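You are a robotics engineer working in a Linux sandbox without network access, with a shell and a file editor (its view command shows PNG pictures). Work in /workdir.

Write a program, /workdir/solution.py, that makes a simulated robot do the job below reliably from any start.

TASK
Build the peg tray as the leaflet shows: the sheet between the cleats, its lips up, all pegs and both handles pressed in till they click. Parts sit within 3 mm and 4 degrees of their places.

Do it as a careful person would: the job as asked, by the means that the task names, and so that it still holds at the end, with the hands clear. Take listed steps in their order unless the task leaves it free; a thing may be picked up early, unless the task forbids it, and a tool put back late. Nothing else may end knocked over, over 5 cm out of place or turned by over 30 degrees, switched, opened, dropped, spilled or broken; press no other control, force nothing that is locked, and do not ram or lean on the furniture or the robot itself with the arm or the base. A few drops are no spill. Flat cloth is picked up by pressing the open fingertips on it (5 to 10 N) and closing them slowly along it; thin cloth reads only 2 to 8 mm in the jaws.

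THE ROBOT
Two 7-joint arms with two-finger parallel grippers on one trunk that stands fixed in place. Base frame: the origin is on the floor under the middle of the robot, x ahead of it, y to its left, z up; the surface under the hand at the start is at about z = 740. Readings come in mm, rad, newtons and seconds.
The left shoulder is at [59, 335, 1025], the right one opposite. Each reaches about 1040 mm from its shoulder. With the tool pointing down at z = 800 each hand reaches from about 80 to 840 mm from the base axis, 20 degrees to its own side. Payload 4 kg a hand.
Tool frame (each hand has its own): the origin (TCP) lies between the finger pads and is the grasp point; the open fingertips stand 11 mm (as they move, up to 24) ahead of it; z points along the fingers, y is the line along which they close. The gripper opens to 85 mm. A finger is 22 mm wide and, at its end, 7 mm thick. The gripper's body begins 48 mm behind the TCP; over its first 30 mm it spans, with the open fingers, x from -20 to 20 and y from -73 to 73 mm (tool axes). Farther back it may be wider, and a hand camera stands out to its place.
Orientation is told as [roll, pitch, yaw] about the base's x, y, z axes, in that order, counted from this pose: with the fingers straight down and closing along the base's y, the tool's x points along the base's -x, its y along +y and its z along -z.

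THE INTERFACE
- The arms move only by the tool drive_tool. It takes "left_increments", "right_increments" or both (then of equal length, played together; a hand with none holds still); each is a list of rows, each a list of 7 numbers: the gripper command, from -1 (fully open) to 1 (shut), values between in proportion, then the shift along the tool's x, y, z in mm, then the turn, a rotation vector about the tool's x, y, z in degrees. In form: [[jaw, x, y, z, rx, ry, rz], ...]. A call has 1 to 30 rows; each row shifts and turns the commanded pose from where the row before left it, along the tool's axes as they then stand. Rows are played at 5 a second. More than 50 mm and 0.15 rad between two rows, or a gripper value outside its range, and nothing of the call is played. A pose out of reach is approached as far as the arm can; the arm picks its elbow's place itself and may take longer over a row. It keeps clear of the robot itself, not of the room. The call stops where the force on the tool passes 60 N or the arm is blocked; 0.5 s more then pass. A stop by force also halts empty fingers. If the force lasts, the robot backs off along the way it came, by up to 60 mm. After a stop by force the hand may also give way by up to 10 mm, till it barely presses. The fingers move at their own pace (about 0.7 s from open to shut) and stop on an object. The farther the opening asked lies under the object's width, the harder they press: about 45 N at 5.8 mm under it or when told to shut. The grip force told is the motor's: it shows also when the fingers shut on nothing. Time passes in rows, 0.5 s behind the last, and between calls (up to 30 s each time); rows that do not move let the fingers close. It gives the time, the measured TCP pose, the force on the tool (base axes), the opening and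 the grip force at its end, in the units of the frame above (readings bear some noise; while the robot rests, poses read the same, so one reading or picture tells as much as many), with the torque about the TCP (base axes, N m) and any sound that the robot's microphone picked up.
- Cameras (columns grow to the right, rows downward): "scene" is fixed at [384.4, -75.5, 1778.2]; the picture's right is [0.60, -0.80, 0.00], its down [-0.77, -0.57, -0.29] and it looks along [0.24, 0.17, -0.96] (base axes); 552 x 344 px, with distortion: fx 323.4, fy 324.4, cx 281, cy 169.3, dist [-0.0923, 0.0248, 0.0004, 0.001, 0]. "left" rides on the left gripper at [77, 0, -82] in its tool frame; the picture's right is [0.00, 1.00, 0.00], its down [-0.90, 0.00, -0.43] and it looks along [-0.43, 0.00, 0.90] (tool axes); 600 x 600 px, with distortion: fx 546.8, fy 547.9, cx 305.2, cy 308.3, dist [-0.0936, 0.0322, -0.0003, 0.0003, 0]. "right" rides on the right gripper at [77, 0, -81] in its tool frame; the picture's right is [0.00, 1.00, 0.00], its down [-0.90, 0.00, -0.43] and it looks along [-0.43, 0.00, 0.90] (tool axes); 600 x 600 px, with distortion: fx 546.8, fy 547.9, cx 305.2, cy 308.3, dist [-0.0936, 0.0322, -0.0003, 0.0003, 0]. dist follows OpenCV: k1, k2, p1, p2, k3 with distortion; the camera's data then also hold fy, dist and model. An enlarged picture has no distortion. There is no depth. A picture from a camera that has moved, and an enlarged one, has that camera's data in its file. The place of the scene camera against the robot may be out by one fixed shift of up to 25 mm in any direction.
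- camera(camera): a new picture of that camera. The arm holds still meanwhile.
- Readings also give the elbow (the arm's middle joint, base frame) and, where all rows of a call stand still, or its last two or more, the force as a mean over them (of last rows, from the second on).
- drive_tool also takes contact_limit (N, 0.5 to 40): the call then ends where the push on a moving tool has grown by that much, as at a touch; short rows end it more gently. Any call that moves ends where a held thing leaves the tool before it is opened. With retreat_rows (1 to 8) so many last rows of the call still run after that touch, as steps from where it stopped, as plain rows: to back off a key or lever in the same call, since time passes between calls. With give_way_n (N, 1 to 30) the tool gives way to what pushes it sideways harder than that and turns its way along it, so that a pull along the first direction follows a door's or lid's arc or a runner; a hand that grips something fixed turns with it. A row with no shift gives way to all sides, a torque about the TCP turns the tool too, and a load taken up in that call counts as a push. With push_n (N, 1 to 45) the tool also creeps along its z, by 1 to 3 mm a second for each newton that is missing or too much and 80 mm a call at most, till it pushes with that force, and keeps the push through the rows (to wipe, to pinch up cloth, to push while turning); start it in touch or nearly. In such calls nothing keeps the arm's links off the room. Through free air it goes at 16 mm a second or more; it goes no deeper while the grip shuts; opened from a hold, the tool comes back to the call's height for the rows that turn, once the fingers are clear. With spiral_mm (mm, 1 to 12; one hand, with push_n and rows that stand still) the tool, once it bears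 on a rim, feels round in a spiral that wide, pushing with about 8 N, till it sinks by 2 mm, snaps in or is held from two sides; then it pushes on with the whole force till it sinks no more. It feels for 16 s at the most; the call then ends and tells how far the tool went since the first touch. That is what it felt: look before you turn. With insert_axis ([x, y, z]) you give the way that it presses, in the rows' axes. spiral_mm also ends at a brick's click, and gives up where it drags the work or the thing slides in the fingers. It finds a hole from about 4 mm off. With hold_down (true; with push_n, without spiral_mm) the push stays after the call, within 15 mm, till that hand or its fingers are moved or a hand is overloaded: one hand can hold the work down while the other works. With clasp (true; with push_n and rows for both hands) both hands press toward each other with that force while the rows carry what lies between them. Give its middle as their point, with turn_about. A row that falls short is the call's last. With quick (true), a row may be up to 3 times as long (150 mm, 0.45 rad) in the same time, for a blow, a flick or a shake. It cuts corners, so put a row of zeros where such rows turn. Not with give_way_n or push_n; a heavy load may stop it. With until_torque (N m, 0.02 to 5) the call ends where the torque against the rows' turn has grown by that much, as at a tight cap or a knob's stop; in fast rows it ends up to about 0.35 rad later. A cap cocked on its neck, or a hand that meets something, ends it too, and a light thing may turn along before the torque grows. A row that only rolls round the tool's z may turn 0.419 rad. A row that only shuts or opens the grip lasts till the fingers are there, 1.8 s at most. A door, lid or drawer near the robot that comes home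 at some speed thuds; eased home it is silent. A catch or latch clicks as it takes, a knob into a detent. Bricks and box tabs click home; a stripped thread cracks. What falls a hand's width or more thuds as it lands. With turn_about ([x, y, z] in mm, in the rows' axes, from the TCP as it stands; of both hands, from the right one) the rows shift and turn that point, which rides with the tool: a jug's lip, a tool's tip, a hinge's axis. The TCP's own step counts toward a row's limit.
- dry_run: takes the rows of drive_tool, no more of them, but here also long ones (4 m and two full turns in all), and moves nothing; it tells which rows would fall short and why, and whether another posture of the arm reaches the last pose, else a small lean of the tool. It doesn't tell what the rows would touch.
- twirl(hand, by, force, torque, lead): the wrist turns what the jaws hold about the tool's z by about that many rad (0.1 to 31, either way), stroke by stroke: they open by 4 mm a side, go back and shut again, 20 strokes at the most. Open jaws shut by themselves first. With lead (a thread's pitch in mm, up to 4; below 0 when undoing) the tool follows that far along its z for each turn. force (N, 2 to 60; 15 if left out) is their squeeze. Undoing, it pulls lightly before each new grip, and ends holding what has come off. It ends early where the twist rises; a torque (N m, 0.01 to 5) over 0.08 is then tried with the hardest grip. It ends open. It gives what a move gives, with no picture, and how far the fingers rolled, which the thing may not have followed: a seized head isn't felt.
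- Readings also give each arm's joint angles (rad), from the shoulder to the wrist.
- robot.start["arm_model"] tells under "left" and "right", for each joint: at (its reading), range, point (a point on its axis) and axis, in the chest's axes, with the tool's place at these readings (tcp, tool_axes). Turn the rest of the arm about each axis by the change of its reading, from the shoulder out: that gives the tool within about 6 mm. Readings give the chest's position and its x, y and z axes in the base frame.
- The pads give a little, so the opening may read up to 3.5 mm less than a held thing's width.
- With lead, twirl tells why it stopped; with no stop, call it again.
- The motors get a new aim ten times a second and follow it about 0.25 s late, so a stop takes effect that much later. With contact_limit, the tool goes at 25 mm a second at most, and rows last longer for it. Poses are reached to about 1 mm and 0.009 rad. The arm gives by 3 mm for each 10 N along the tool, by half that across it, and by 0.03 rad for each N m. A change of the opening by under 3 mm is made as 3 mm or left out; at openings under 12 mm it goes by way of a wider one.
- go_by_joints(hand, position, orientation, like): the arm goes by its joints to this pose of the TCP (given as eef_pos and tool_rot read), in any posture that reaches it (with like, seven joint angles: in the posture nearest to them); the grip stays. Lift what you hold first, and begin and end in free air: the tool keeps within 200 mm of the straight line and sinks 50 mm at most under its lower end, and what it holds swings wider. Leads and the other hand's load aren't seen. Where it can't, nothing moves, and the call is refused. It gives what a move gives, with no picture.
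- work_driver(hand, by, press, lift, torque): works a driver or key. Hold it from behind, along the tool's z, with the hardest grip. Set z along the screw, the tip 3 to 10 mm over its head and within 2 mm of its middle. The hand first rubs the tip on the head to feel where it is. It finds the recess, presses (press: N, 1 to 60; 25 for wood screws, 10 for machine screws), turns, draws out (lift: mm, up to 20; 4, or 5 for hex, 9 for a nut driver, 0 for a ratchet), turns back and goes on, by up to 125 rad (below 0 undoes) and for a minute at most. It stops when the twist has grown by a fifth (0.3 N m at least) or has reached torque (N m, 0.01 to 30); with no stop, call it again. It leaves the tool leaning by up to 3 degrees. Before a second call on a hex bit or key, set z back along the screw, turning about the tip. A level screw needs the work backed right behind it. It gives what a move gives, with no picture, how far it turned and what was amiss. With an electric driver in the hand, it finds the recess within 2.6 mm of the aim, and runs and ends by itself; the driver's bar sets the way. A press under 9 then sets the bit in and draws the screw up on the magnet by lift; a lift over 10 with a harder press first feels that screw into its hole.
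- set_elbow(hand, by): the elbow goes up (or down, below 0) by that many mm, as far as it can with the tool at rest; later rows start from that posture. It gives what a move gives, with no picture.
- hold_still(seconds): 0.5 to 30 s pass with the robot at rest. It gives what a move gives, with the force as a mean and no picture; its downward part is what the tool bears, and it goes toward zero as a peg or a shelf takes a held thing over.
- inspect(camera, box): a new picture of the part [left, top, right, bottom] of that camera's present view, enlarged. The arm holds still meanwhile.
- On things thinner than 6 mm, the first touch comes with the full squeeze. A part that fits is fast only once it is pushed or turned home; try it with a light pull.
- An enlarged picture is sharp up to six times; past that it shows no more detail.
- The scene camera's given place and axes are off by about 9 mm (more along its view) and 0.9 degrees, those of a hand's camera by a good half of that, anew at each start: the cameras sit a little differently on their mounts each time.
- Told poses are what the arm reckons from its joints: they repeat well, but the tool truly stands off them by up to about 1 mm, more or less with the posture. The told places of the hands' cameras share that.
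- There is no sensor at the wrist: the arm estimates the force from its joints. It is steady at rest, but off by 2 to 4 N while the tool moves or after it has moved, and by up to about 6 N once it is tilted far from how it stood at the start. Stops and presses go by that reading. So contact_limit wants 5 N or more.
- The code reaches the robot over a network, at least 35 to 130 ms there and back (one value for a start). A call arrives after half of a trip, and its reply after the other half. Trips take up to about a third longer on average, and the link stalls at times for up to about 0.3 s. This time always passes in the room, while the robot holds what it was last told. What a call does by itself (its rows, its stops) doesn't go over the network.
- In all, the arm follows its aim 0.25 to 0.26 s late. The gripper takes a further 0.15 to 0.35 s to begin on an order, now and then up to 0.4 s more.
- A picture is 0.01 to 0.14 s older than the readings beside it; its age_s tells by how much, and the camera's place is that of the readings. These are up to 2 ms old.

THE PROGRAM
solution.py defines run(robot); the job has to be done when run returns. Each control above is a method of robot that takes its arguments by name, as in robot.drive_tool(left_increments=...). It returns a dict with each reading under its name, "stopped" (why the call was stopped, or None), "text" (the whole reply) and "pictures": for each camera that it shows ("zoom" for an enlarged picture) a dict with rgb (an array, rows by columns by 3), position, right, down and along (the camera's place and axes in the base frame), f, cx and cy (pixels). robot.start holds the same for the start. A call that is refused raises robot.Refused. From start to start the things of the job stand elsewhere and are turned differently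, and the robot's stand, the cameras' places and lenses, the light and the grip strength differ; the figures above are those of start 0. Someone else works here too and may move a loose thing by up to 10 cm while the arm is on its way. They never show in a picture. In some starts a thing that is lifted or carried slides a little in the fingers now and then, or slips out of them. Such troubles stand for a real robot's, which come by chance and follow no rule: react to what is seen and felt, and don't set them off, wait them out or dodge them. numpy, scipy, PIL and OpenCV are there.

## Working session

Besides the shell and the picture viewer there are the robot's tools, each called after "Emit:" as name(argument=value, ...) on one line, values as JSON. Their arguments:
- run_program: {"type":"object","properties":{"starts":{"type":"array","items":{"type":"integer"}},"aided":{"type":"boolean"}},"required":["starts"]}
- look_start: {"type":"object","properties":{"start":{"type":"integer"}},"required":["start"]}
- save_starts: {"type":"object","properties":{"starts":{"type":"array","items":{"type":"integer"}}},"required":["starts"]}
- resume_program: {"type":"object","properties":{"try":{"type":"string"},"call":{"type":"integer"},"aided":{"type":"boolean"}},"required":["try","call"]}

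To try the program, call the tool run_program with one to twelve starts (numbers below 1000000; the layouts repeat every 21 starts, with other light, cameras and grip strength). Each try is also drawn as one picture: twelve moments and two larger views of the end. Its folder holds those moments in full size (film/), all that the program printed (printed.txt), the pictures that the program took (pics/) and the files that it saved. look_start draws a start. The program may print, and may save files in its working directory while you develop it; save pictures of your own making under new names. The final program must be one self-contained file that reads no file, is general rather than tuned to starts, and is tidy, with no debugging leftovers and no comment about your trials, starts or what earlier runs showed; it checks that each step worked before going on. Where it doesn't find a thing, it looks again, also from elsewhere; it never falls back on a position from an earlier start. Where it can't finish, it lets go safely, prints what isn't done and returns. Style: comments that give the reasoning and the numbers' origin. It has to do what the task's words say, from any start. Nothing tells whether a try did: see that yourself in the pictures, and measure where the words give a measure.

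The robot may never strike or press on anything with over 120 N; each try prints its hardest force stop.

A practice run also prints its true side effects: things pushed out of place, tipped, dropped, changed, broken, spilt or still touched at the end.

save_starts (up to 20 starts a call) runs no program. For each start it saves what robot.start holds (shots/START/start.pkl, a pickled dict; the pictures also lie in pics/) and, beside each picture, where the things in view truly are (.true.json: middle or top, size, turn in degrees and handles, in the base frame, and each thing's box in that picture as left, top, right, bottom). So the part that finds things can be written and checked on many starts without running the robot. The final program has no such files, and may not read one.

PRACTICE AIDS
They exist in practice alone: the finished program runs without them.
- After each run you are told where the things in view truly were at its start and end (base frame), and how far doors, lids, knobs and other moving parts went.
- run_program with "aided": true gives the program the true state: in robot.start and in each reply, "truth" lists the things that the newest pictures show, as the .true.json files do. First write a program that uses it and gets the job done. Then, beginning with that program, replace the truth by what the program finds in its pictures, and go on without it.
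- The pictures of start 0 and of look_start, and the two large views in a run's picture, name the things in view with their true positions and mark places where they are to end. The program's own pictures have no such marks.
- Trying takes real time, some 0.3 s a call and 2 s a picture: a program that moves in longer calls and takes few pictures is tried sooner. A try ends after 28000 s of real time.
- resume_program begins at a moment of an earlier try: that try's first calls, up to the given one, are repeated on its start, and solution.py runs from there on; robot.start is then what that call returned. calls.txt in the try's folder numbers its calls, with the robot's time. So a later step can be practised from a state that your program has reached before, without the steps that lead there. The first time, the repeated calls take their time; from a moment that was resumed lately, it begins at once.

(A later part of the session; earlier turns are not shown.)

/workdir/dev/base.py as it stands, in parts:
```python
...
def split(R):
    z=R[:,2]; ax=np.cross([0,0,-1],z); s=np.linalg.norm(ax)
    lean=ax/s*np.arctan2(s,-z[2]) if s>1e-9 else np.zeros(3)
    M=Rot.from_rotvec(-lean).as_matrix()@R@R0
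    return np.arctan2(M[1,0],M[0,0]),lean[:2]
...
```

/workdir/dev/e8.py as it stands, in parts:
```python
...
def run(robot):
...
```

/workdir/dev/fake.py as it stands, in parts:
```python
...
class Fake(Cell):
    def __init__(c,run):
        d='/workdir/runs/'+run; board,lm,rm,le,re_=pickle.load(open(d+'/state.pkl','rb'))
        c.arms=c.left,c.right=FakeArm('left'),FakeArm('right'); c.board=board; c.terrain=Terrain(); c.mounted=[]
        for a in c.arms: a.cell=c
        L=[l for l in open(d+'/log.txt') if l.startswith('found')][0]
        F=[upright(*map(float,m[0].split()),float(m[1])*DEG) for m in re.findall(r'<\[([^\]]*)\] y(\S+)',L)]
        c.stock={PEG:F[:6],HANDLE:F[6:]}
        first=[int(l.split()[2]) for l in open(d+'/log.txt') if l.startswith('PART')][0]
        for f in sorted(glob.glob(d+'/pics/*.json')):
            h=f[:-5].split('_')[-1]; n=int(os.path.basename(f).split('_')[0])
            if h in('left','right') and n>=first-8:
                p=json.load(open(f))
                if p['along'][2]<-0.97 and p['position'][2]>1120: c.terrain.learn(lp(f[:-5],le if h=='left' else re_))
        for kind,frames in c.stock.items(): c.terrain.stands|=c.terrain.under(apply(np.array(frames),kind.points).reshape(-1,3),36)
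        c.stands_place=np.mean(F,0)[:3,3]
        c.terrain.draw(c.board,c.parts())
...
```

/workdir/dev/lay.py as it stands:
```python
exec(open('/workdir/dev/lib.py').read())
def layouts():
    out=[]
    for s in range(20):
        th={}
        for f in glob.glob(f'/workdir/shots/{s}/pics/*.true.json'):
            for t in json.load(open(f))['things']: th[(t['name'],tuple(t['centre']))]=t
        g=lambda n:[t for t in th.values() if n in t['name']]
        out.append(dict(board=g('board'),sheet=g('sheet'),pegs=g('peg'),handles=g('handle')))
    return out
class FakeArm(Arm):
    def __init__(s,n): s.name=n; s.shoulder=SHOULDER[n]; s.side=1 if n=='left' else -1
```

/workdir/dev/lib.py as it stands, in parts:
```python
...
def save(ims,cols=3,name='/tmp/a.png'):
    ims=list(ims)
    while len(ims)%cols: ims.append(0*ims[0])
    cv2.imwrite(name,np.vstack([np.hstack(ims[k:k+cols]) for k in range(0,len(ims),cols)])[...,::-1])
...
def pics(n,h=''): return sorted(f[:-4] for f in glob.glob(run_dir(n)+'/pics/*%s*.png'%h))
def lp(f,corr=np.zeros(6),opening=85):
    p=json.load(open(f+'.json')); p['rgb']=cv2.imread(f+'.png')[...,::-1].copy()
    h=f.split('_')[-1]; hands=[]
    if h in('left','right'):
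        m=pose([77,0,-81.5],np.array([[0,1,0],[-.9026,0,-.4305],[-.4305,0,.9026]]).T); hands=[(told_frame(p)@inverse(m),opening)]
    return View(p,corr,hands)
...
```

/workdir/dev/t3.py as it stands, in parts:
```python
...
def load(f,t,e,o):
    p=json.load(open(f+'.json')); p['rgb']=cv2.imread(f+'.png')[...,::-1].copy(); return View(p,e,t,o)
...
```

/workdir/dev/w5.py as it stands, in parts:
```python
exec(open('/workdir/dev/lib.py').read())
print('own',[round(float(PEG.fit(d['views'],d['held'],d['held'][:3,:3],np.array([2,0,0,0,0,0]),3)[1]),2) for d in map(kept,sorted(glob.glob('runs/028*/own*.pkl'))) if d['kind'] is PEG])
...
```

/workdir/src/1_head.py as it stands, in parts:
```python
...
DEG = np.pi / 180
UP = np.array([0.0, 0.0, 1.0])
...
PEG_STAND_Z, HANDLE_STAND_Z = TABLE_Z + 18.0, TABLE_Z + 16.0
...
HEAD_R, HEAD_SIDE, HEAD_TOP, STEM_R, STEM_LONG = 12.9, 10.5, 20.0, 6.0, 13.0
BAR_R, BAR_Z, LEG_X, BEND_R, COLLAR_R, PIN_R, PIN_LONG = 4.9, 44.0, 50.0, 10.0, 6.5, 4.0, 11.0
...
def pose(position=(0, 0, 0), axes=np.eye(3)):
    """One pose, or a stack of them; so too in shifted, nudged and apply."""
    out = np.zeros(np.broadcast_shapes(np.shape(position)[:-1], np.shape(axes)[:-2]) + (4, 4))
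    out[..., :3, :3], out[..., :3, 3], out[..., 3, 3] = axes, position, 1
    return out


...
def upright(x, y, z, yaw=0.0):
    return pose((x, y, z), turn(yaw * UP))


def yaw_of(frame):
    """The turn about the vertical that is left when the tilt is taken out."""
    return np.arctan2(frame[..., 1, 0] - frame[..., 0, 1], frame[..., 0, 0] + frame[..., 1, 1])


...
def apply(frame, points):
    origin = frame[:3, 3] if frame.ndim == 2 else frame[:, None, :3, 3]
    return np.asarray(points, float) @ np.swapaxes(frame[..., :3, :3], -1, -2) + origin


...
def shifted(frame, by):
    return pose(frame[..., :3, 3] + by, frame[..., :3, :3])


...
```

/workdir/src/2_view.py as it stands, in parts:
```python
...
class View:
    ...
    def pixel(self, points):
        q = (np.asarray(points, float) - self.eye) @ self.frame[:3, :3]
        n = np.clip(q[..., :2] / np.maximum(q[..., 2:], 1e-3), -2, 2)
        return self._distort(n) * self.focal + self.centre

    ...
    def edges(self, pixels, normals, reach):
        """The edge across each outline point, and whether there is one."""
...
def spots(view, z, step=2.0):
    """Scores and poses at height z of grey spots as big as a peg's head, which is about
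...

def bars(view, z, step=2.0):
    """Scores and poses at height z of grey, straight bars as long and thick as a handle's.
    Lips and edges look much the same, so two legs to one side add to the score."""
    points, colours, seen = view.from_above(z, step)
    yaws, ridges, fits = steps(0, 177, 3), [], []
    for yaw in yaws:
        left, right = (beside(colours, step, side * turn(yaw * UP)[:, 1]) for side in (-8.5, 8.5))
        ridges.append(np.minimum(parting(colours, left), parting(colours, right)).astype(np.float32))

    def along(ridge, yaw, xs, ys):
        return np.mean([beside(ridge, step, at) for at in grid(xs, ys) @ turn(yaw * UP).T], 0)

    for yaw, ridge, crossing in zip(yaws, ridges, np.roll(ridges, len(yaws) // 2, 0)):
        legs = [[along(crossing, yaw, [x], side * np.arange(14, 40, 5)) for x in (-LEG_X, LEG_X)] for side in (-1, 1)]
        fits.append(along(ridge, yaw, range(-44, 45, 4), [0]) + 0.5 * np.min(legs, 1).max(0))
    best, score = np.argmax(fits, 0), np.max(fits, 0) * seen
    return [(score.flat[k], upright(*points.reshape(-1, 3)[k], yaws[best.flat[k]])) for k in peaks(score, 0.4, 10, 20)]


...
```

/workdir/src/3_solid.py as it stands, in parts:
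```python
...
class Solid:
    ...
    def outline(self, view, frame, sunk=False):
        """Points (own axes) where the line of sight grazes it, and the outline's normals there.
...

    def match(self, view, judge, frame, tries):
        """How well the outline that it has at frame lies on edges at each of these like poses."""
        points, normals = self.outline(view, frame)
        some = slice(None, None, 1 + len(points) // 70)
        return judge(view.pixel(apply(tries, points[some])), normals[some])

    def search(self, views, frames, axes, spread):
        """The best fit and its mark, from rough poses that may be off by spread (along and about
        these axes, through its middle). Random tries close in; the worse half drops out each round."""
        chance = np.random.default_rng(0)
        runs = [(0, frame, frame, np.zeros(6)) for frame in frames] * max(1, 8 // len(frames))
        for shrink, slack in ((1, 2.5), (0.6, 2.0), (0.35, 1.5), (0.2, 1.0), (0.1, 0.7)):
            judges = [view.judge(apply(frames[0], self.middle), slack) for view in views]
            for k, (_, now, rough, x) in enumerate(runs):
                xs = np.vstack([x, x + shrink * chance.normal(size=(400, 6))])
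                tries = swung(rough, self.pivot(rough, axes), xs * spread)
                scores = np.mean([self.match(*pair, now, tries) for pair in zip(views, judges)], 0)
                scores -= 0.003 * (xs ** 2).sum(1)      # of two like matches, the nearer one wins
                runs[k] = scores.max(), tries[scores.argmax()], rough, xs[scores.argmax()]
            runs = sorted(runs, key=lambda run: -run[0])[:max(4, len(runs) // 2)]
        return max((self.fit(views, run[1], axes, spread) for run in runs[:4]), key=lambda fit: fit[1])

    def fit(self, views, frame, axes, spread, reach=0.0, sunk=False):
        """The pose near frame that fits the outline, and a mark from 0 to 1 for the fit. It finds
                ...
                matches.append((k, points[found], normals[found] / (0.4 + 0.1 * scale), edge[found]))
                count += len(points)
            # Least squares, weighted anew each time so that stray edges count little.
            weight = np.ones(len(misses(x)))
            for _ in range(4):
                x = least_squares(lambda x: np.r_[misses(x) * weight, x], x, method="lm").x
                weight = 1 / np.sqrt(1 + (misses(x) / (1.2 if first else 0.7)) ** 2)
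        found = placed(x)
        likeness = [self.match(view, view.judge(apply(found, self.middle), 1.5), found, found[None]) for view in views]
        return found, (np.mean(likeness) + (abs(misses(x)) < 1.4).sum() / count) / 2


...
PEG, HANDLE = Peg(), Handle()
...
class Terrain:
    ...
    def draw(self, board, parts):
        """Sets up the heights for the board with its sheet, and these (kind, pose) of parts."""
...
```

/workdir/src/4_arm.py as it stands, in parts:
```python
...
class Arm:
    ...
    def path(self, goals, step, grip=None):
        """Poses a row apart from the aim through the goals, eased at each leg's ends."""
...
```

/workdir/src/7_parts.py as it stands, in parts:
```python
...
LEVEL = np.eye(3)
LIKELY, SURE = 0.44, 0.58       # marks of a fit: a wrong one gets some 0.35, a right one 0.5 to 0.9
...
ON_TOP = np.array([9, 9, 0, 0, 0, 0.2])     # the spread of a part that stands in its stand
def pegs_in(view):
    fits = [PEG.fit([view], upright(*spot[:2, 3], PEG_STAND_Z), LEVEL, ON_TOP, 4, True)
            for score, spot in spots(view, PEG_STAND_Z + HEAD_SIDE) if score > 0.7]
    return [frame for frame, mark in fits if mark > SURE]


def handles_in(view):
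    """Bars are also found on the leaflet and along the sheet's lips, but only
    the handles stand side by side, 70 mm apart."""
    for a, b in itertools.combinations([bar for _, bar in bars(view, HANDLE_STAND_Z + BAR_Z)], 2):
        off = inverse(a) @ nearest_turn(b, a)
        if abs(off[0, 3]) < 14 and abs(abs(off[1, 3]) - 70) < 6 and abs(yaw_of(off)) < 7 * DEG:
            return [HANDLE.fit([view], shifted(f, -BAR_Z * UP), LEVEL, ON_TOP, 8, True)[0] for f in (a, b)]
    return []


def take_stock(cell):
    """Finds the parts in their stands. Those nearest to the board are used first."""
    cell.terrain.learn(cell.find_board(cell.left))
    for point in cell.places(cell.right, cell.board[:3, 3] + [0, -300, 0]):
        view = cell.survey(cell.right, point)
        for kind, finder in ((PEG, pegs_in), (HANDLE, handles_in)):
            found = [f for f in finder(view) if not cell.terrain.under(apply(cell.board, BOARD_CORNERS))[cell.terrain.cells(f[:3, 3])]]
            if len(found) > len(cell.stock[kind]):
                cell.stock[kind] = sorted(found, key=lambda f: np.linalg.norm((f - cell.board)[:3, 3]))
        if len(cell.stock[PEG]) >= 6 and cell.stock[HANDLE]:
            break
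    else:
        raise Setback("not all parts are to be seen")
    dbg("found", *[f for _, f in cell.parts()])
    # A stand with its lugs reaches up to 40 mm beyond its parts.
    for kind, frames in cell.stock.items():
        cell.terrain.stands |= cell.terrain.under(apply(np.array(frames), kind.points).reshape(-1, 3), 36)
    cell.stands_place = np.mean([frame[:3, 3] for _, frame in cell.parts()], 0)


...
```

View /tmp/a.png

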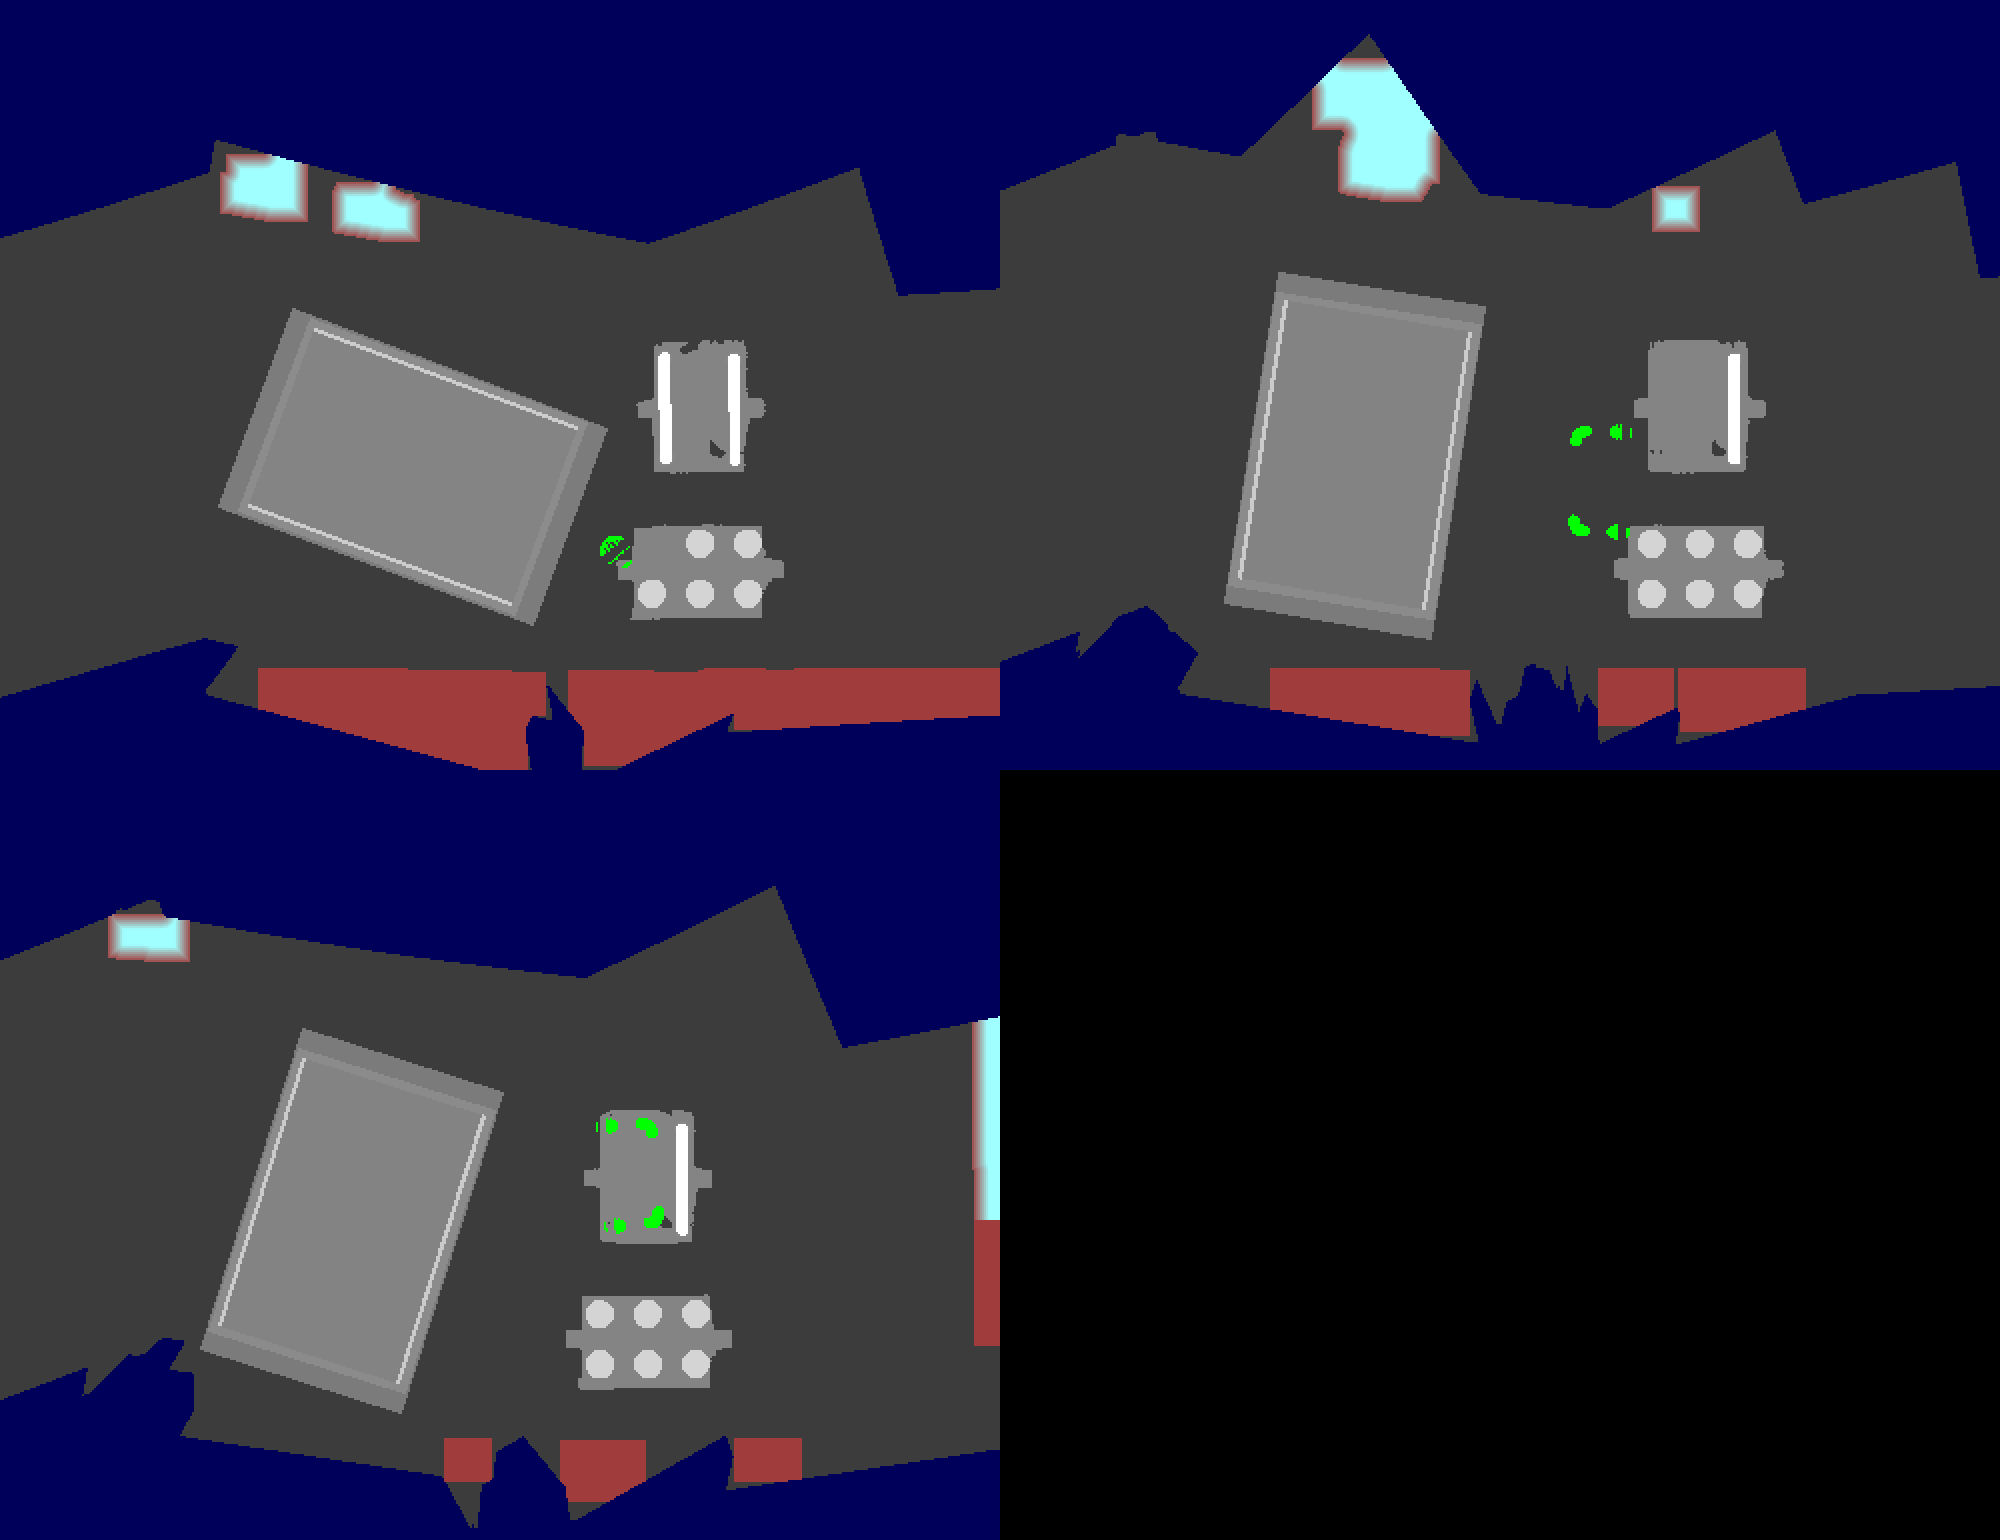

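```bash
cd /workdir; for s in 5 1; do awk '/PART 6/{p=1} p' runs/030_start$s/log.txt | grep -vE "view|hints|REFUSED" | tail -n 28 | cut -c1-330; echo; done; sed -n '/PART 6/,$p' runs/030_start6/log.txt | grep -vE "view|hints|REFUSED" | cut -c1-250
```

```text
PART 6 276 665.10
plan right stop 0 cost 0.41 true True hold <[ 0.   0.  54.5] y0.0 t0.0> pick <[ 739.  -166.   810.5] y179.8 t0.0> put <[514.8 148.9 810.5] y-91.6 t0.0> goal tilt 0.00
refit <[ 739.8 -165.9  756. ] y179.9 t0.0> 0.69
grasped 9.50 28.60 [-1.1 -1.3  0.7]
      NOTE [294 drive_tool 704.0] heard: thud
INDUCED 9 18 <[591.1  39.  899.2] y-122.1 t0.3>
SETBACK part 6 induced 294
studied handle <[612.2 -54.4 745.9] y-176.3 t85.9> tilt 94.06 mark 0.61 3
   #7 true-found [-0.03  3.49  1.45] tilt 92 WRONG
plan left stop 0 cost 4.14 true True hold <[ 50.  -19.   25.3] y90.0 t48.0> pick <[660.4 -24.8 765.5] y93.4 t46.1> put <[494.2  99.3 781.3] y-1.6 t48.0> goal tilt 0.00
refit <[612.2 -54.9 748.2] y-175.4 t85.9> 0.53
TOUCHED [-0.47 -0.03  0.07] [ 0.01  0.28 -0.39]
grasped 9.50 28.90 [2.  2.  1.6]
NOHOLE
watched 1 mark 0.69 in seat <[-1.8 -2.1 25.4] y-0.2 t2.2> slid <[-2.7 -0.8  1.1] y-0.4 t2.4> 
   #8 true-found [ 1.23 -2.31  1.58] tilt 2 2.18 
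pressed False 11.8/0,1,-1 9.3/2,2,1 8.8/0,2,5 8.7/-3,3,11 at <[-0.1  0.1  8.7] y0.4 t0.8>
watched 1 mark 0.68 in seat <[ 0.5  0.2 24.4] y0.2 t0.4> slid <[0.1 0.2 0.1] y0.2 t0.4> 
   #9 true-found [ 1.18 -2.36  1.65] tilt 1 0.44 
pressed False 10.5/2,2,0 8.8/1,1,4 8.8/0,-2,9 at <[0.3 0.9 8.8] y-0.2 t0.5>
watched 1 mark 0.68 in seat <[ 0.4 -0.7 24.5] y0.2 t0.1> slid <[-0.1 -0.7 -0.1] y0.1 t0.2> 
   #10 true-found [ 1.47 -2.52  2.47] tilt 1 0.13 WRONG
      NOTE [410 drive_tool 923.8] stopped in row 2 (left hand): it sank and bears again, or is held from two sides; the commanded pose is now the measured one
   SPIRAL l 923.80 <[498.6  97.5 781.6] y-1.2 t45.7> aim-err [0. 0. 0.] F [1.5, 0.7, 2.1] o 9.50 ['the left tool went since the first touch: [2.3, 0.9, -8.5]', 'stopped in row 2 (left hand): it sank and bears again, or is held from two sides; the commanded pose is now the measured one']
pressed False 10.3/0,2,0 8.8/0,1,3 8.6/-1,1,7 8.5/-3,2,13 -0.4/-1,2,7 -0.3/-2,2,12 at <[-0.6  2.3 -0.3] y-0.2 t0.1>
TAMPED right <[518.3 148.2 829.3] y-43.5 t10.0> True 13.6/0,-1,1 10.1/1,-1,0 7.2/-0,-1,2 4.3/1,-1,2 1.0/1,-2,2 0.9/-1,-3,6 0.7/-0,-2,8 0.5/0,-2,10 0.3/-0,-2,14 -0.4/-1,-3,17*
DONE part 6 971.40
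DONE 3 971.40 {'go_by_joints': [75, 288.5], 'drive_tool': [271, 601.6], 'camera': [52, 82.2], 'dry_run': [7, 41.0], 'inspect': [29, 41.4], 'hold_still': [4, 31.9]} 214.56

PART 6 317 792.80
plan right stop 0 cost 0.70 true True hold <[-6.1  0.  53.9] y-180.0 t6.0> pick <[732.3 -62.6 809.9] y177.1 t6.0> put <[666.5  36.9 809.9] y-171.6 t6.0> goal tilt 0.00
refit <[736.9 -61.8 756. ] y-3.7 t0.0> 0.42
SETBACK part 6 it isn't where it was 324
studied handle <[ 739.2 -134.7  756. ] y0.1 t0.2> tilt 0.17 mark 0.66 3
   #7 true-found [ 0.76 -0.26  0.05] tilt 0 
studied handle <[ 739.2 -134.6  755.8] y0.1 t0.2> tilt 0.17 mark 0.66 3
   #8 true-found [ 0.77 -0.31  0.15] tilt 0 
studied handle <[739.1 -64.7 756.1] y0.2 t0.1> tilt 0.12 mark 0.62 3
   #9 true-found [ 0.82 -0.28 -0.11] tilt 0 
plan right stop 0 cost 0.70 true True hold <[-6.1  0.  53.9] y-180.0 t6.0> pick <[733.2 -64.7 810. ] y-179.8 t5.9> put <[666.3  36.6 809.9] y-171.6 t6.0> goal tilt 0.00
refit <[739.3 -64.7 756.1] y0.4 t0.1> 0.63
grasped 9.50 36.70 [-0.8  2.6  0. ]
      NOTE [379 drive_tool 1014.4] heard: thud
INDUCED 6 10 <[667.1  39.  899.5] y-171.8 t5.5>
SETBACK part 6 induced 379
studied handle <[709.6 -12.9 746.7] y7.1 t71.9> tilt 71.90 mark 0.71 3
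   #10 true-found [1.35 0.97 0.36] tilt 73 
plan right stop 0 cost 3.26 true True hold <[51.8 17.5 25.2] y84.0 t60.0> pick <[656.4  -0.3 773. ] y-85.9 t12.7> put <[623.8  12.8 781.2] y-87.7 t60.0> goal tilt 0.00
refit <[710.5 -12.2 747.7] y-172.6 t71.9> 0.59
grasped 9.50 35.70 [-1.5  2.7 -0.2]
watched 2 mark 0.68 in seat <[-0.1  1.  24.3] y-1.1 t1.2> slid <[ 0.8  2.9 -0.9] y-0.9 t1.1> 
   #11 true-found [ 1.14  0.94 -0.26] tilt 1 1.17 
pressed False 10.5/1,0,-2 7.5/2,2,-3 4.2/1,2,-2 1.8/1,1,-2 1.7/-0,1,1 1.5/-1,0,6 1.2/-0,1,8 at <[-0.4 -0.2  1.2] y-0.1 t0.7>
TAMPED left <[674.6  36.1 829.3] y-115.9 t10.0> True 12.6/-0,1,2 9.7/0,1,2 6.9/0,-0,2 3.8/-1,2,2 1.2/-1,2,1 1.0/-1,1,5 0.8/0,2,9 0.7/-1,1,12 0.6/-1,1,14 -0.2/-2,1,17*
DONE part 6 1219.60
DONE 3 1219.60 {'go_by_joints': [56, 315.2], 'drive_tool': [290, 670.4], 'camera': [64, 99.2], 'dry_run': [9, 52.9], 'inspect': [39, 54.0], 'hold_still': [6, 40.7]} 325.06

PART 6 659 2003.40
plan right stop 0 cost 0.89 true True hold <[ 3.2  0.  54. ] y0.0 t18.0> pick <[735.9 -65.6 810. ] y-179.9 t18.0> put <[547.6 261.2 810. ] y-124.7 t18.0> goal tilt 0.00
refit <[739.2 -65.1 756. ] y180.0 t0.0> 0.64
grasped 9.60 20.70 [ 0.9 -3.   0.1]
INDUCED 1 18 <[729.3 -53.  900.7] y-178.1 t17.7>
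SETBACK part 6 induced 676
studied handle <[758.9 -68.8 722.5] y177.2 t39.2> tilt 39.17 mark 0.40 3
   #51 true-found [-16.65   9.55  39.73] tilt 14 WRONG
studied handle <[739.3 -66.2 758.1] y-0.3 t14.1> tilt 14.10 mark 0.60 3
   #52 true-found [ 0.71 -0.19  0.43] tilt 14 
plan right stop 0 cost 1.01 true True hold <[-7.1  1.  53.2] y-179.4 t13.4> pick <[732.2 -78.2 810. ] y178.8 t14.4> put <[544.5 258.4 809.2] y-124.1 t13.4> goal tilt 0.00
refit <[738.7 -65.5 758.1] y0.2 t14.1> 0.61
grasped 9.60 21.00 [-0.2 -2.6  0.1]
DONE CAP
```

```bash
cd /workdir; grep -hE "^plan|TOUCHED|grasped|slipped|studied.*mark 0.[6-9]" runs/030_start7/log.txt | cut -c1-220 | head -40; cat > /tmp/x.py <<'E'
exec(open('/workdir/dev/lib.py').read())
ims=[]
for s in (4,1):
    d='/workdir/runs/030_start%d'%s; st=pickle.load(open(d+'/state.pkl','rb'))
    first=[int(l.split()[2]) for l in open(d+'/log.txt') if l.startswith('PART')][0]
    f=[f for f in pics((30,s),'right') if int(os.path.basename(f)[:3])<=first][-1]
    v=lp(f,st[4]); im=v.rgb.astype(np.uint8).copy()
    B=bars(v,HANDLE_STAND_Z+BAR_Z)
    for k,(sc,b) in enumerate(B):
        p=v.pixel(apply(b,[[-44,0,0],[44,0,0]])).astype(int); cv2.line(im,tuple(p[0]),tuple(p[1]),(255,0,0),1); cv2.putText(im,'%d %.2f'%(k,sc),tuple(p.mean(0).astype(int)),0,.4,(255,0,255),1)
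    ims.append(im)
save(ims,2)
E
OMP_NUM_THREADS=1 python3 /tmp/x.py
```

```text
plan left stop 0 cost 0.37 true True hold <[ 0.   0.  24.3] y0.0 t0.0> pick <[604.5  -0.9 782.3] y146.0 t0.0> put <[713.  294.2 782.3] y172.3 t0.0> goal tilt 0.00
grasped 26.00 39.10 [0.2 2.6 0.2]
studied peg <[610.4  -3.3 770.1] y165.1 t84.6> tilt 84.58 mark 0.88 3
plan left stop 13 cost 3.86 true True hold <[-15.4   0.   15.4] y0.0 t60.0> pick <[596.9  -0.2 786.9] y165.6 t24.6> put <[655.1 578.  772.4] y180.0 t2.0> goal tilt 58.00
grasped 26.00 39.00 [-0.3  1.7  0.4]
studied peg <[655.9 582.6 753.4] y172.2 t89.7> tilt 89.66 mark 0.85 3
plan left stop 13 cost 3.98 true True hold <[-15.1   0.    9.4] y0.0 t60.0> pick <[646.9 585.3 768.5] y169.7 t29.8> put <[660.  578.  768.9] y180.0 t2.0> goal tilt 58.00
grasped 25.30 38.80 [-1.4  2.1  1.2]
studied peg <[660.3 579.7 751.1] y166.2 t58.3> tilt 58.29 mark 0.86 3
plan left stop 0 cost 1.46 true True hold <[ 0.   0.  24.3] y0.0 t0.0> pick <[639.6 580.5 763.8] y176.2 t58.3> put <[713.  294.4 782.3] y172.3 t0.0> goal tilt 0.00
grasped 25.30 38.90 [-1.6  2.   0.2]
plan left stop 0 cost 0.89 true True hold <[ 3.4  0.  25.7] y0.0 t10.0> pick <[551.9   1.  783.7] y143.2 t10.0> put <[804.7 264.3 783.7] y172.3 t10.0> goal tilt 0.00
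grasped 26.00 38.50 [-1.   1.1  3.5]
studied peg <[724.2 114.1 753. ] y-81.1 t89.8> tilt 89.82 mark 0.79 3
plan left stop 7 cost 4.91 true True hold <[14.5  0.  11.5] y0.0 t90.0> pick <[724.3 102.6 767.5] y95.1 t3.9> put <[660.  580.1 769.6] y-90.0 t32.0> goal tilt 58.00
grasped 25.30 38.30 [-0.3  1.7  0.1]
SETBACK part 0 it slipped out of the jaws 282
studied peg <[721.9 686.  759.9] y-0.8 t21.3> tilt 158.66 mark 0.90 3
plan left stop 15 cost 8.23 true True hold <[-10.4   0.   -8.8] y0.0 t50.0> pick <[715.8 690.3 771.3] y124.3 t33.2> put <[660.7 578.  771.7] y180.0 t3.0> goal tilt 127.00
grasped 25.30 38.60 [-0.7  0.4 -0.2]
studied peg <[659.4 579.  757.4] y177.6 t54.1> tilt 125.92 mark 0.85 3
plan left stop 13 cost 5.20 true True hold <[-15.3   0.    8.1] y0.0 t65.0> pick <[644.  577.  765.5] y-177.1 t61.1> put <[661.2 578.  768.4] y180.0 t7.0> goal tilt 58.00
grasped 25.30 38.80 [-1.6  1.8 -0.5]
studied peg <[659.3 577.6 751.1] y172.4 t58.8> tilt 58.78 mark 0.85 3
plan left stop 0 cost 1.99 true True hold <[-3.4  0.  25.7] y0.0 t10.0> pick <[639.1 577.  767.3] y-177.6 t48.8> put <[805.1 265.6 783.7] y-37.6 t10.0> goal tilt 0.00
grasped 25.30 39.10 [-1.1  2.3 -0.1]
plan left stop 0 cost 1.01 true True hold <[-7.1  0.  53.2] y-180.0 t12.0> pick <[732.1 -13.6 809.2] y-179.6 t12.0> put <[545.8 287.8 809.2] y-107.6 t12.0> goal tilt 0.00
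grasped 9.70 38.50 [ 0.1  2.2 -0.2]
studied handle <[739.4 -83.3 755.9] y0.2 t0.2> tilt 0.19 mark 0.62 3
studied handle <[743.  -12.9 762.1] y-175.1 t88.7> tilt 91.27 mark 0.61 3
studied handle <[743.  -12.7 761.9] y-175.0 t88.9> tilt 91.06 mark 0.60 3
```

View /tmp/a.png

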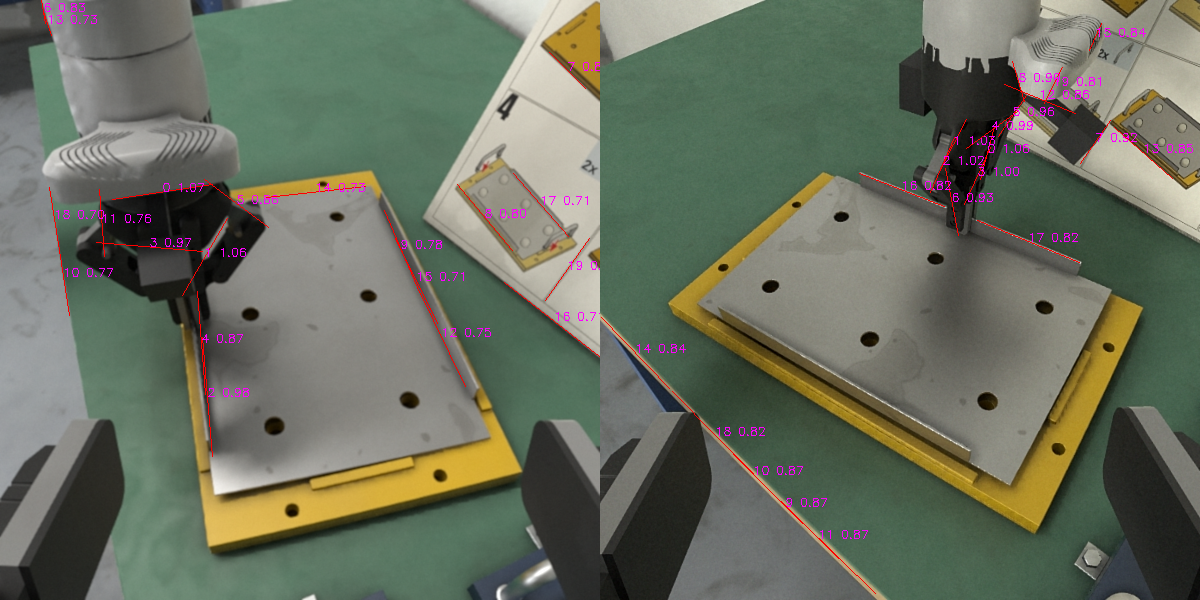

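```bash
cd /workdir; export OMP_NUM_THREADS=1 OPENBLAS_NUM_THREADS=1; python3 - <<'E'
import re
p='/workdir/src/3_solid.py'; s=open(p).read()
s=s.replace('''    def match(self, view, judge, frame, tries):
        """How well the outline that it has at frame lies on edges at each of these like poses."""
        points, normals = self.outline(view, frame)''','''    def match(self, view, judge, frame, tries, sunk):
        """How well the outline that it has at frame lies on edges at each of these like poses."""
        points, normals = self.outline(view, frame, sunk)''')
s=s.replace("def search(self, views, frames, axes, spread):","def search(self, views, frames, axes, spread, sunk=False):")
s=s.replace("self.match(*pair, now, tries) for","self.match(*pair, now, tries, sunk) for")
s=s.replace("self.fit(views, run[1], axes, spread) for","self.fit(views, run[1], axes, spread, 0, sunk) for")
s=s.replace("found, found[None]) for view","found, found[None], sunk) for view")
open(p,'w').write(s)
p='/workdir/src/7_parts.py'; s=open(p).read()
a=s.index("def handles_in"); b=s.index("def take_stock")
s=s[:a]+'''def handles_in(view):
    """Bars are also found on the leaflet and along edges. The handles stand side by side, 70 mm
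    apart, so each bar is tried with a fellow on either side of it; the pair that fits best wins."""
    def fitted(frame):
        return HANDLE.search([view], [frame] * 4, LEVEL, 0.4 * ON_TOP, True)

    best = (LIKELY, [])
    for _, bar in bars(view, HANDLE_STAND_Z + BAR_Z, legs=False)[:8]:
        first, mark = fitted(shifted(bar, -BAR_Z * UP))
        for side in (-1, 1) if mark > best[0] else ():
            second, second_mark = fitted(first @ pose([0, side * 70, 0]))
            if min(mark, second_mark) > best[0]:
                best = (min(mark, second_mark), [first, second])
    return best[1]


'''+s[b:]
open(p,'w').write(s)
p='/workdir/src/2_view.py'; s=open(p).read()
s=s.replace("def bars(view, z, step=2.0):","def bars(view, z, step=2.0, legs=True):")
s=s.replace('''        legs = [[along(crossing, yaw, [x], side * np.arange(14, 40, 5)) for x in (-LEG_X, LEG_X)] for side in (-1, 1)]
        fits.append(along(ridge, yaw, range(-44, 45, 4), [0]) + 0.5 * np.min(legs, 1).max(0))
''','''        fits.append(along(ridge, yaw, range(-44, 45, 4), [0]))
        if legs:
            ends = [[along(crossing, yaw, [x], side * np.arange(14, 40, 5)) for x in (-LEG_X, LEG_X)] for side in (-1, 1)]
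            fits[-1] += 0.5 * np.min(ends, 1).max(0)
''')
open(p,'w').write(s)
E
cat > dev/b3.py <<'E'
exec(open('/workdir/dev/lay.py').read())
L=layouts()
for d in sorted(glob.glob('/workdir/runs/0[2-9]*'))[int(sys.argv[1])::2]:
    if not os.path.exists(d+'/state.pkl'): continue
    st=pickle.load(open(d+'/state.pkl','rb')); s=int(d.split('start')[1])%21
    if len(st)!=5 or s>19: continue
    for f in sorted(glob.glob(d+'/pics/*right.json')):
        p=json.load(open(f))
        if p['along'][2]<-0.97 and p['position'][2]>1120 and abs(p['position'][1]-st[0][1,3]+300)<25: break
    else: continue
    v=lp(f[:-5],st[4]); t=time.time(); H=handles_in(v); t=time.time()-t
    T=np.array([h['centre'] for h in L[s]['handles']])[:,:2]
    print(d[-13:],len(pegs_in(v)),'%.1fs'%t,[(np.round(min(T-h[:2,3],key=np.linalg.norm),1).tolist(),round((yaw_of(h)/DEG+90)%180-90,1),round(HANDLE.fit([v],h,LEVEL,ON_TOP,0,True)[1],2)) for h in H],flush=True)
E
(python3 dev/b3.py 0 > /tmp/o0 & python3 dev/b3.py 1 > /tmp/o1; wait); sort /tmp/o0 /tmp/o1 | sed 's/np.float64//g'
```

```text
ns/020_start1 6 16.2s [([0.3, -0.2], (-0.1), (0.65)), ([1.4, -0.2], (0.1), (0.76))]
ns/020_start6 6 12.5s [([0.6, 0.3], (-0.2), (0.61)), ([0.9, 0.4], (-0.1), (0.7))]
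ns/020_start9 6 14.9s [([3.7, 0.5], (0.5), (0.61)), ([0.7, 0.4], (0.2), (0.63))]
ns/021_start4 6 11.9s [([1.6, 0.4], (0.2), (0.64)), ([2.1, 1.3], (1.0), (0.55))]
ns/021_start6 6 13.1s [([0.5, 0.3], (-0.4), (0.59)), ([1.2, 0.3], (-0.2), (0.65))]
ns/024_start4 6 11.3s [([1.7, 0.3], (-0.2), (0.7)), ([1.6, 1.8], (1.5), (0.58))]
ns/024_start7 1 14.5s []
ns/027_start4 6 12.1s [([2.1, 0.6], (0.0), (0.62)), ([1.8, 1.4], (0.7), (0.54))]
ns/030_start0 6 13.9s [([0.7, 1.4], (0.8), (0.5)), ([0.3, 0.7], (0.3), (0.63))]
ns/030_start1 6 10.1s [([1.2, -0.3], (0.2), (0.71)), ([1.2, -0.2], (-0.0), (0.69))]
ns/030_start2 6 12.6s [([1.3, 1.1], (0.1), (0.65)), ([1.4, 0.8], (-0.1), (0.57))]
ns/030_start3 4 9.3s [([0.3, 0.2], (-0.1), (0.71)), ([0.0, 0.6], (-0.0), (0.66))]
ns/030_start4 6 12.5s [([2.3, 1.3], (0.8), (0.56)), ([2.0, 0.5], (0.1), (0.63))]
ns/030_start5 6 8.8s [([0.8, 1.5], (-0.2), (0.66)), ([1.0, 1.0], (-0.2), (0.66))]
ns/030_start6 6 11.3s [([0.8, 0.4], (-0.2), (0.57)), ([1.2, 0.4], (0.0), (0.71))]
ns/030_start7 6 10.6s [([0.9, -1.4], (0.4), (0.58)), ([0.4, -1.8], (0.4), (0.64))]
s/020_start10 6 19.4s [([0.0, 0.2], (0.1), (0.54)), ([0.8, 0.2], (0.2), (0.63))]
s/020_start11 6 15.1s [([-0.5, 0.4], (0.3), (0.7)), ([-0.3, -0.0], (-0.2), (0.7))]
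s/021_start11 6 13.6s [([0.3, 0.3], (-0.0), (0.66)), ([0.8, 0.7], (0.3), (0.57))]
s/021_start12 6 11.5s [([1.1, -0.3], (0.3), (0.67)), ([1.5, -0.6], (0.4), (0.6))]
s/021_start13 5 12.2s [([-0.0, -0.6], (-0.0), (0.68)), ([-0.0, -0.4], (0.3), (0.69))]
s/021_start15 5 12.5s [([0.5, -1.0], (-1.4), (0.53)), ([0.3, 0.6], (-0.2), (0.52))]
s/021_start16 5 11.6s [([-0.0, 0.3], (0.3), (0.71)), ([1.4, -0.1], (0.2), (0.69))]
s/021_start17 5 10.9s [([-1.1, 2.1], (-0.0), (0.62)), ([-2.4, 1.8], (0.1), (0.56))]
s/022_start21 6 18.7s [([0.3, -0.6], (0.2), (0.58)), ([0.1, -0.9], (0.0), (0.69))]
s/022_start22 6 10.1s [([0.8, 1.2], (-0.3), (0.69)), ([0.8, 1.4], (-0.2), (0.62))]
s/022_start23 6 17.8s [([0.7, -0.8], (0.2), (0.67)), ([0.3, -0.6], (0.3), (0.72))]
s/022_start24 6 15.5s [([0.6, -0.2], (0.1), (0.66)), ([0.1, 0.2], (0.2), (0.76))]
s/022_start25 6 10.4s [([1.3, -1.4], (0.2), (0.64)), ([1.0, -1.3], (0.0), (0.64))]
s/022_start26 6 13.3s [([0.4, 0.9], (0.2), (0.61)), ([-0.1, 1.2], (-0.0), (0.66))]
s/022_start27 6 16.1s [([0.1, 1.0], (-0.0), (0.55)), ([-0.4, 1.3], (0.0), (0.58))]
s/022_start28 6 20.3s [([-0.4, 0.8], (0.1), (0.63)), ([-0.3, 0.5], (0.0), (0.63))]
s/022_start29 6 14.4s [([-0.1, 0.7], (-0.0), (0.7)), ([0.4, 0.7], (-0.1), (0.65))]
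s/022_start30 6 14.5s [([1.5, 0.1], (0.0), (0.62)), ([1.8, -0.1], (-0.0), (0.64))]
s/022_start31 6 14.3s [([0.2, -0.1], (-0.0), (0.58)), ([-1.2, -0.1], (-0.2), (0.6))]
s/022_start32 6 11.9s [([0.4, -0.6], (0.1), (0.62)), ([1.1, 0.9], (1.7), (0.55))]
s/024_start10 6 14.5s [([1.0, 0.0], (0.2), (0.59)), ([1.5, 0.5], (0.7), (0.55))]
s/028_start22 6 18.4s [([0.4, 1.0], (-0.4), (0.63)), ([0.8, 1.0], (-0.2), (0.68))]
s/028_start23 6 11.7s [([0.4, -0.8], (0.1), (0.65)), ([0.2, -0.6], (0.3), (0.72))]
```

```bash
cd /workdir; export OMP_NUM_THREADS=1 OPENBLAS_NUM_THREADS=1; cat > /tmp/x.py <<'E'
exec(open('/workdir/dev/lay.py').read())
ims=[]
for d in ['030_start3','021_start13','021_start15','021_start17']:
    d='/workdir/runs/'+d
    st=pickle.load(open(d+'/state.pkl','rb'))
    for f in sorted(glob.glob(d+'/pics/*right.json')):
        p=json.load(open(f))
        if p['along'][2]<-0.97 and p['position'][2]>1120 and abs(p['position'][1]-st[0][1,3]+300)<25: break
    v=lp(f[:-5],st[4]); print(f); im=v.rgb.astype(np.uint8).copy()
    for score,spot in spots(v,PEG_STAND_Z+HEAD_SIDE)[:9]:
        fr,m=PEG.fit([v], upright(*spot[:2, 3], PEG_STAND_Z), LEVEL, ON_TOP, 4, True); print('  %.2f %.2f'%(score,m),fr[:2,3]); draw(v,[(PEG,fr,True)],im)
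    ims.append(im)
save(ims,2)
E
python3 /tmp/x.py
```

```text
/workdir/runs/030_start3/pics/091_right.json
  0.89 0.94 [ 605.32 -148.26]
  0.89 0.93 [ 605.42 -100.26]
  0.88 0.57 [ 552.26 -101.69]
  0.88 0.94 [605.52 -52.33]
  0.87 0.88 [555.46 -52.21]
  0.74 0.39 [ 741.22 -150.41]
  0.68 0.33 [591.69 -28.83]
  0.68 0.37 [ 789.12 -135.32]
  0.62 0.31 [ 952.12 -123.74]
/workdir/runs/021_start13/pics/081_right.json
  0.89 0.92 [ 605.19 -147.94]
  0.88 0.94 [605.08 -99.93]
  0.87 0.69 [554.65 -52.36]
  0.87 0.77 [554.89 -99.96]
  0.87 0.93 [605.01 -51.86]
  0.81 0.48 [742.04 -51.1 ]
  0.64 0.39 [911.59 -92.48]
  0.64 0.40 [883.43 -87.21]
  0.59 0.33 [902.69  25.34]
/workdir/runs/021_start15/pics/084_right.json
  0.87 0.86 [ 604.81 -248.23]
  0.87 0.44 [ 549.38 -248.16]
  0.85 0.81 [ 604.91 -200.21]
  0.85 0.72 [ 555.05 -200.12]
  0.84 0.36 [ 744.12 -145.08]
  0.83 0.74 [ 555.09 -152.09]
  0.82 0.79 [ 605.04 -152.09]
  0.53 0.30 [832.49 -50.47]
  0.47 0.34 [ 961.48 -175.13]
/workdir/runs/021_start17/pics/083_right.json
  0.87 0.94 [606.52 -99.15]
  0.86 0.84 [556.47 -98.87]
  0.84 0.92 [606.72 -51.12]
  0.84 0.79 [556.78 -50.82]
  0.82 0.82 [606.87  -3.01]
  0.69 0.35 [478.83 -66.5 ]
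  0.65 0.39 [ 477.96 -107.6 ]
  0.54 0.43 [903.61  -7.81]
  0.54 0.41 [ 735.6  -109.54]
```

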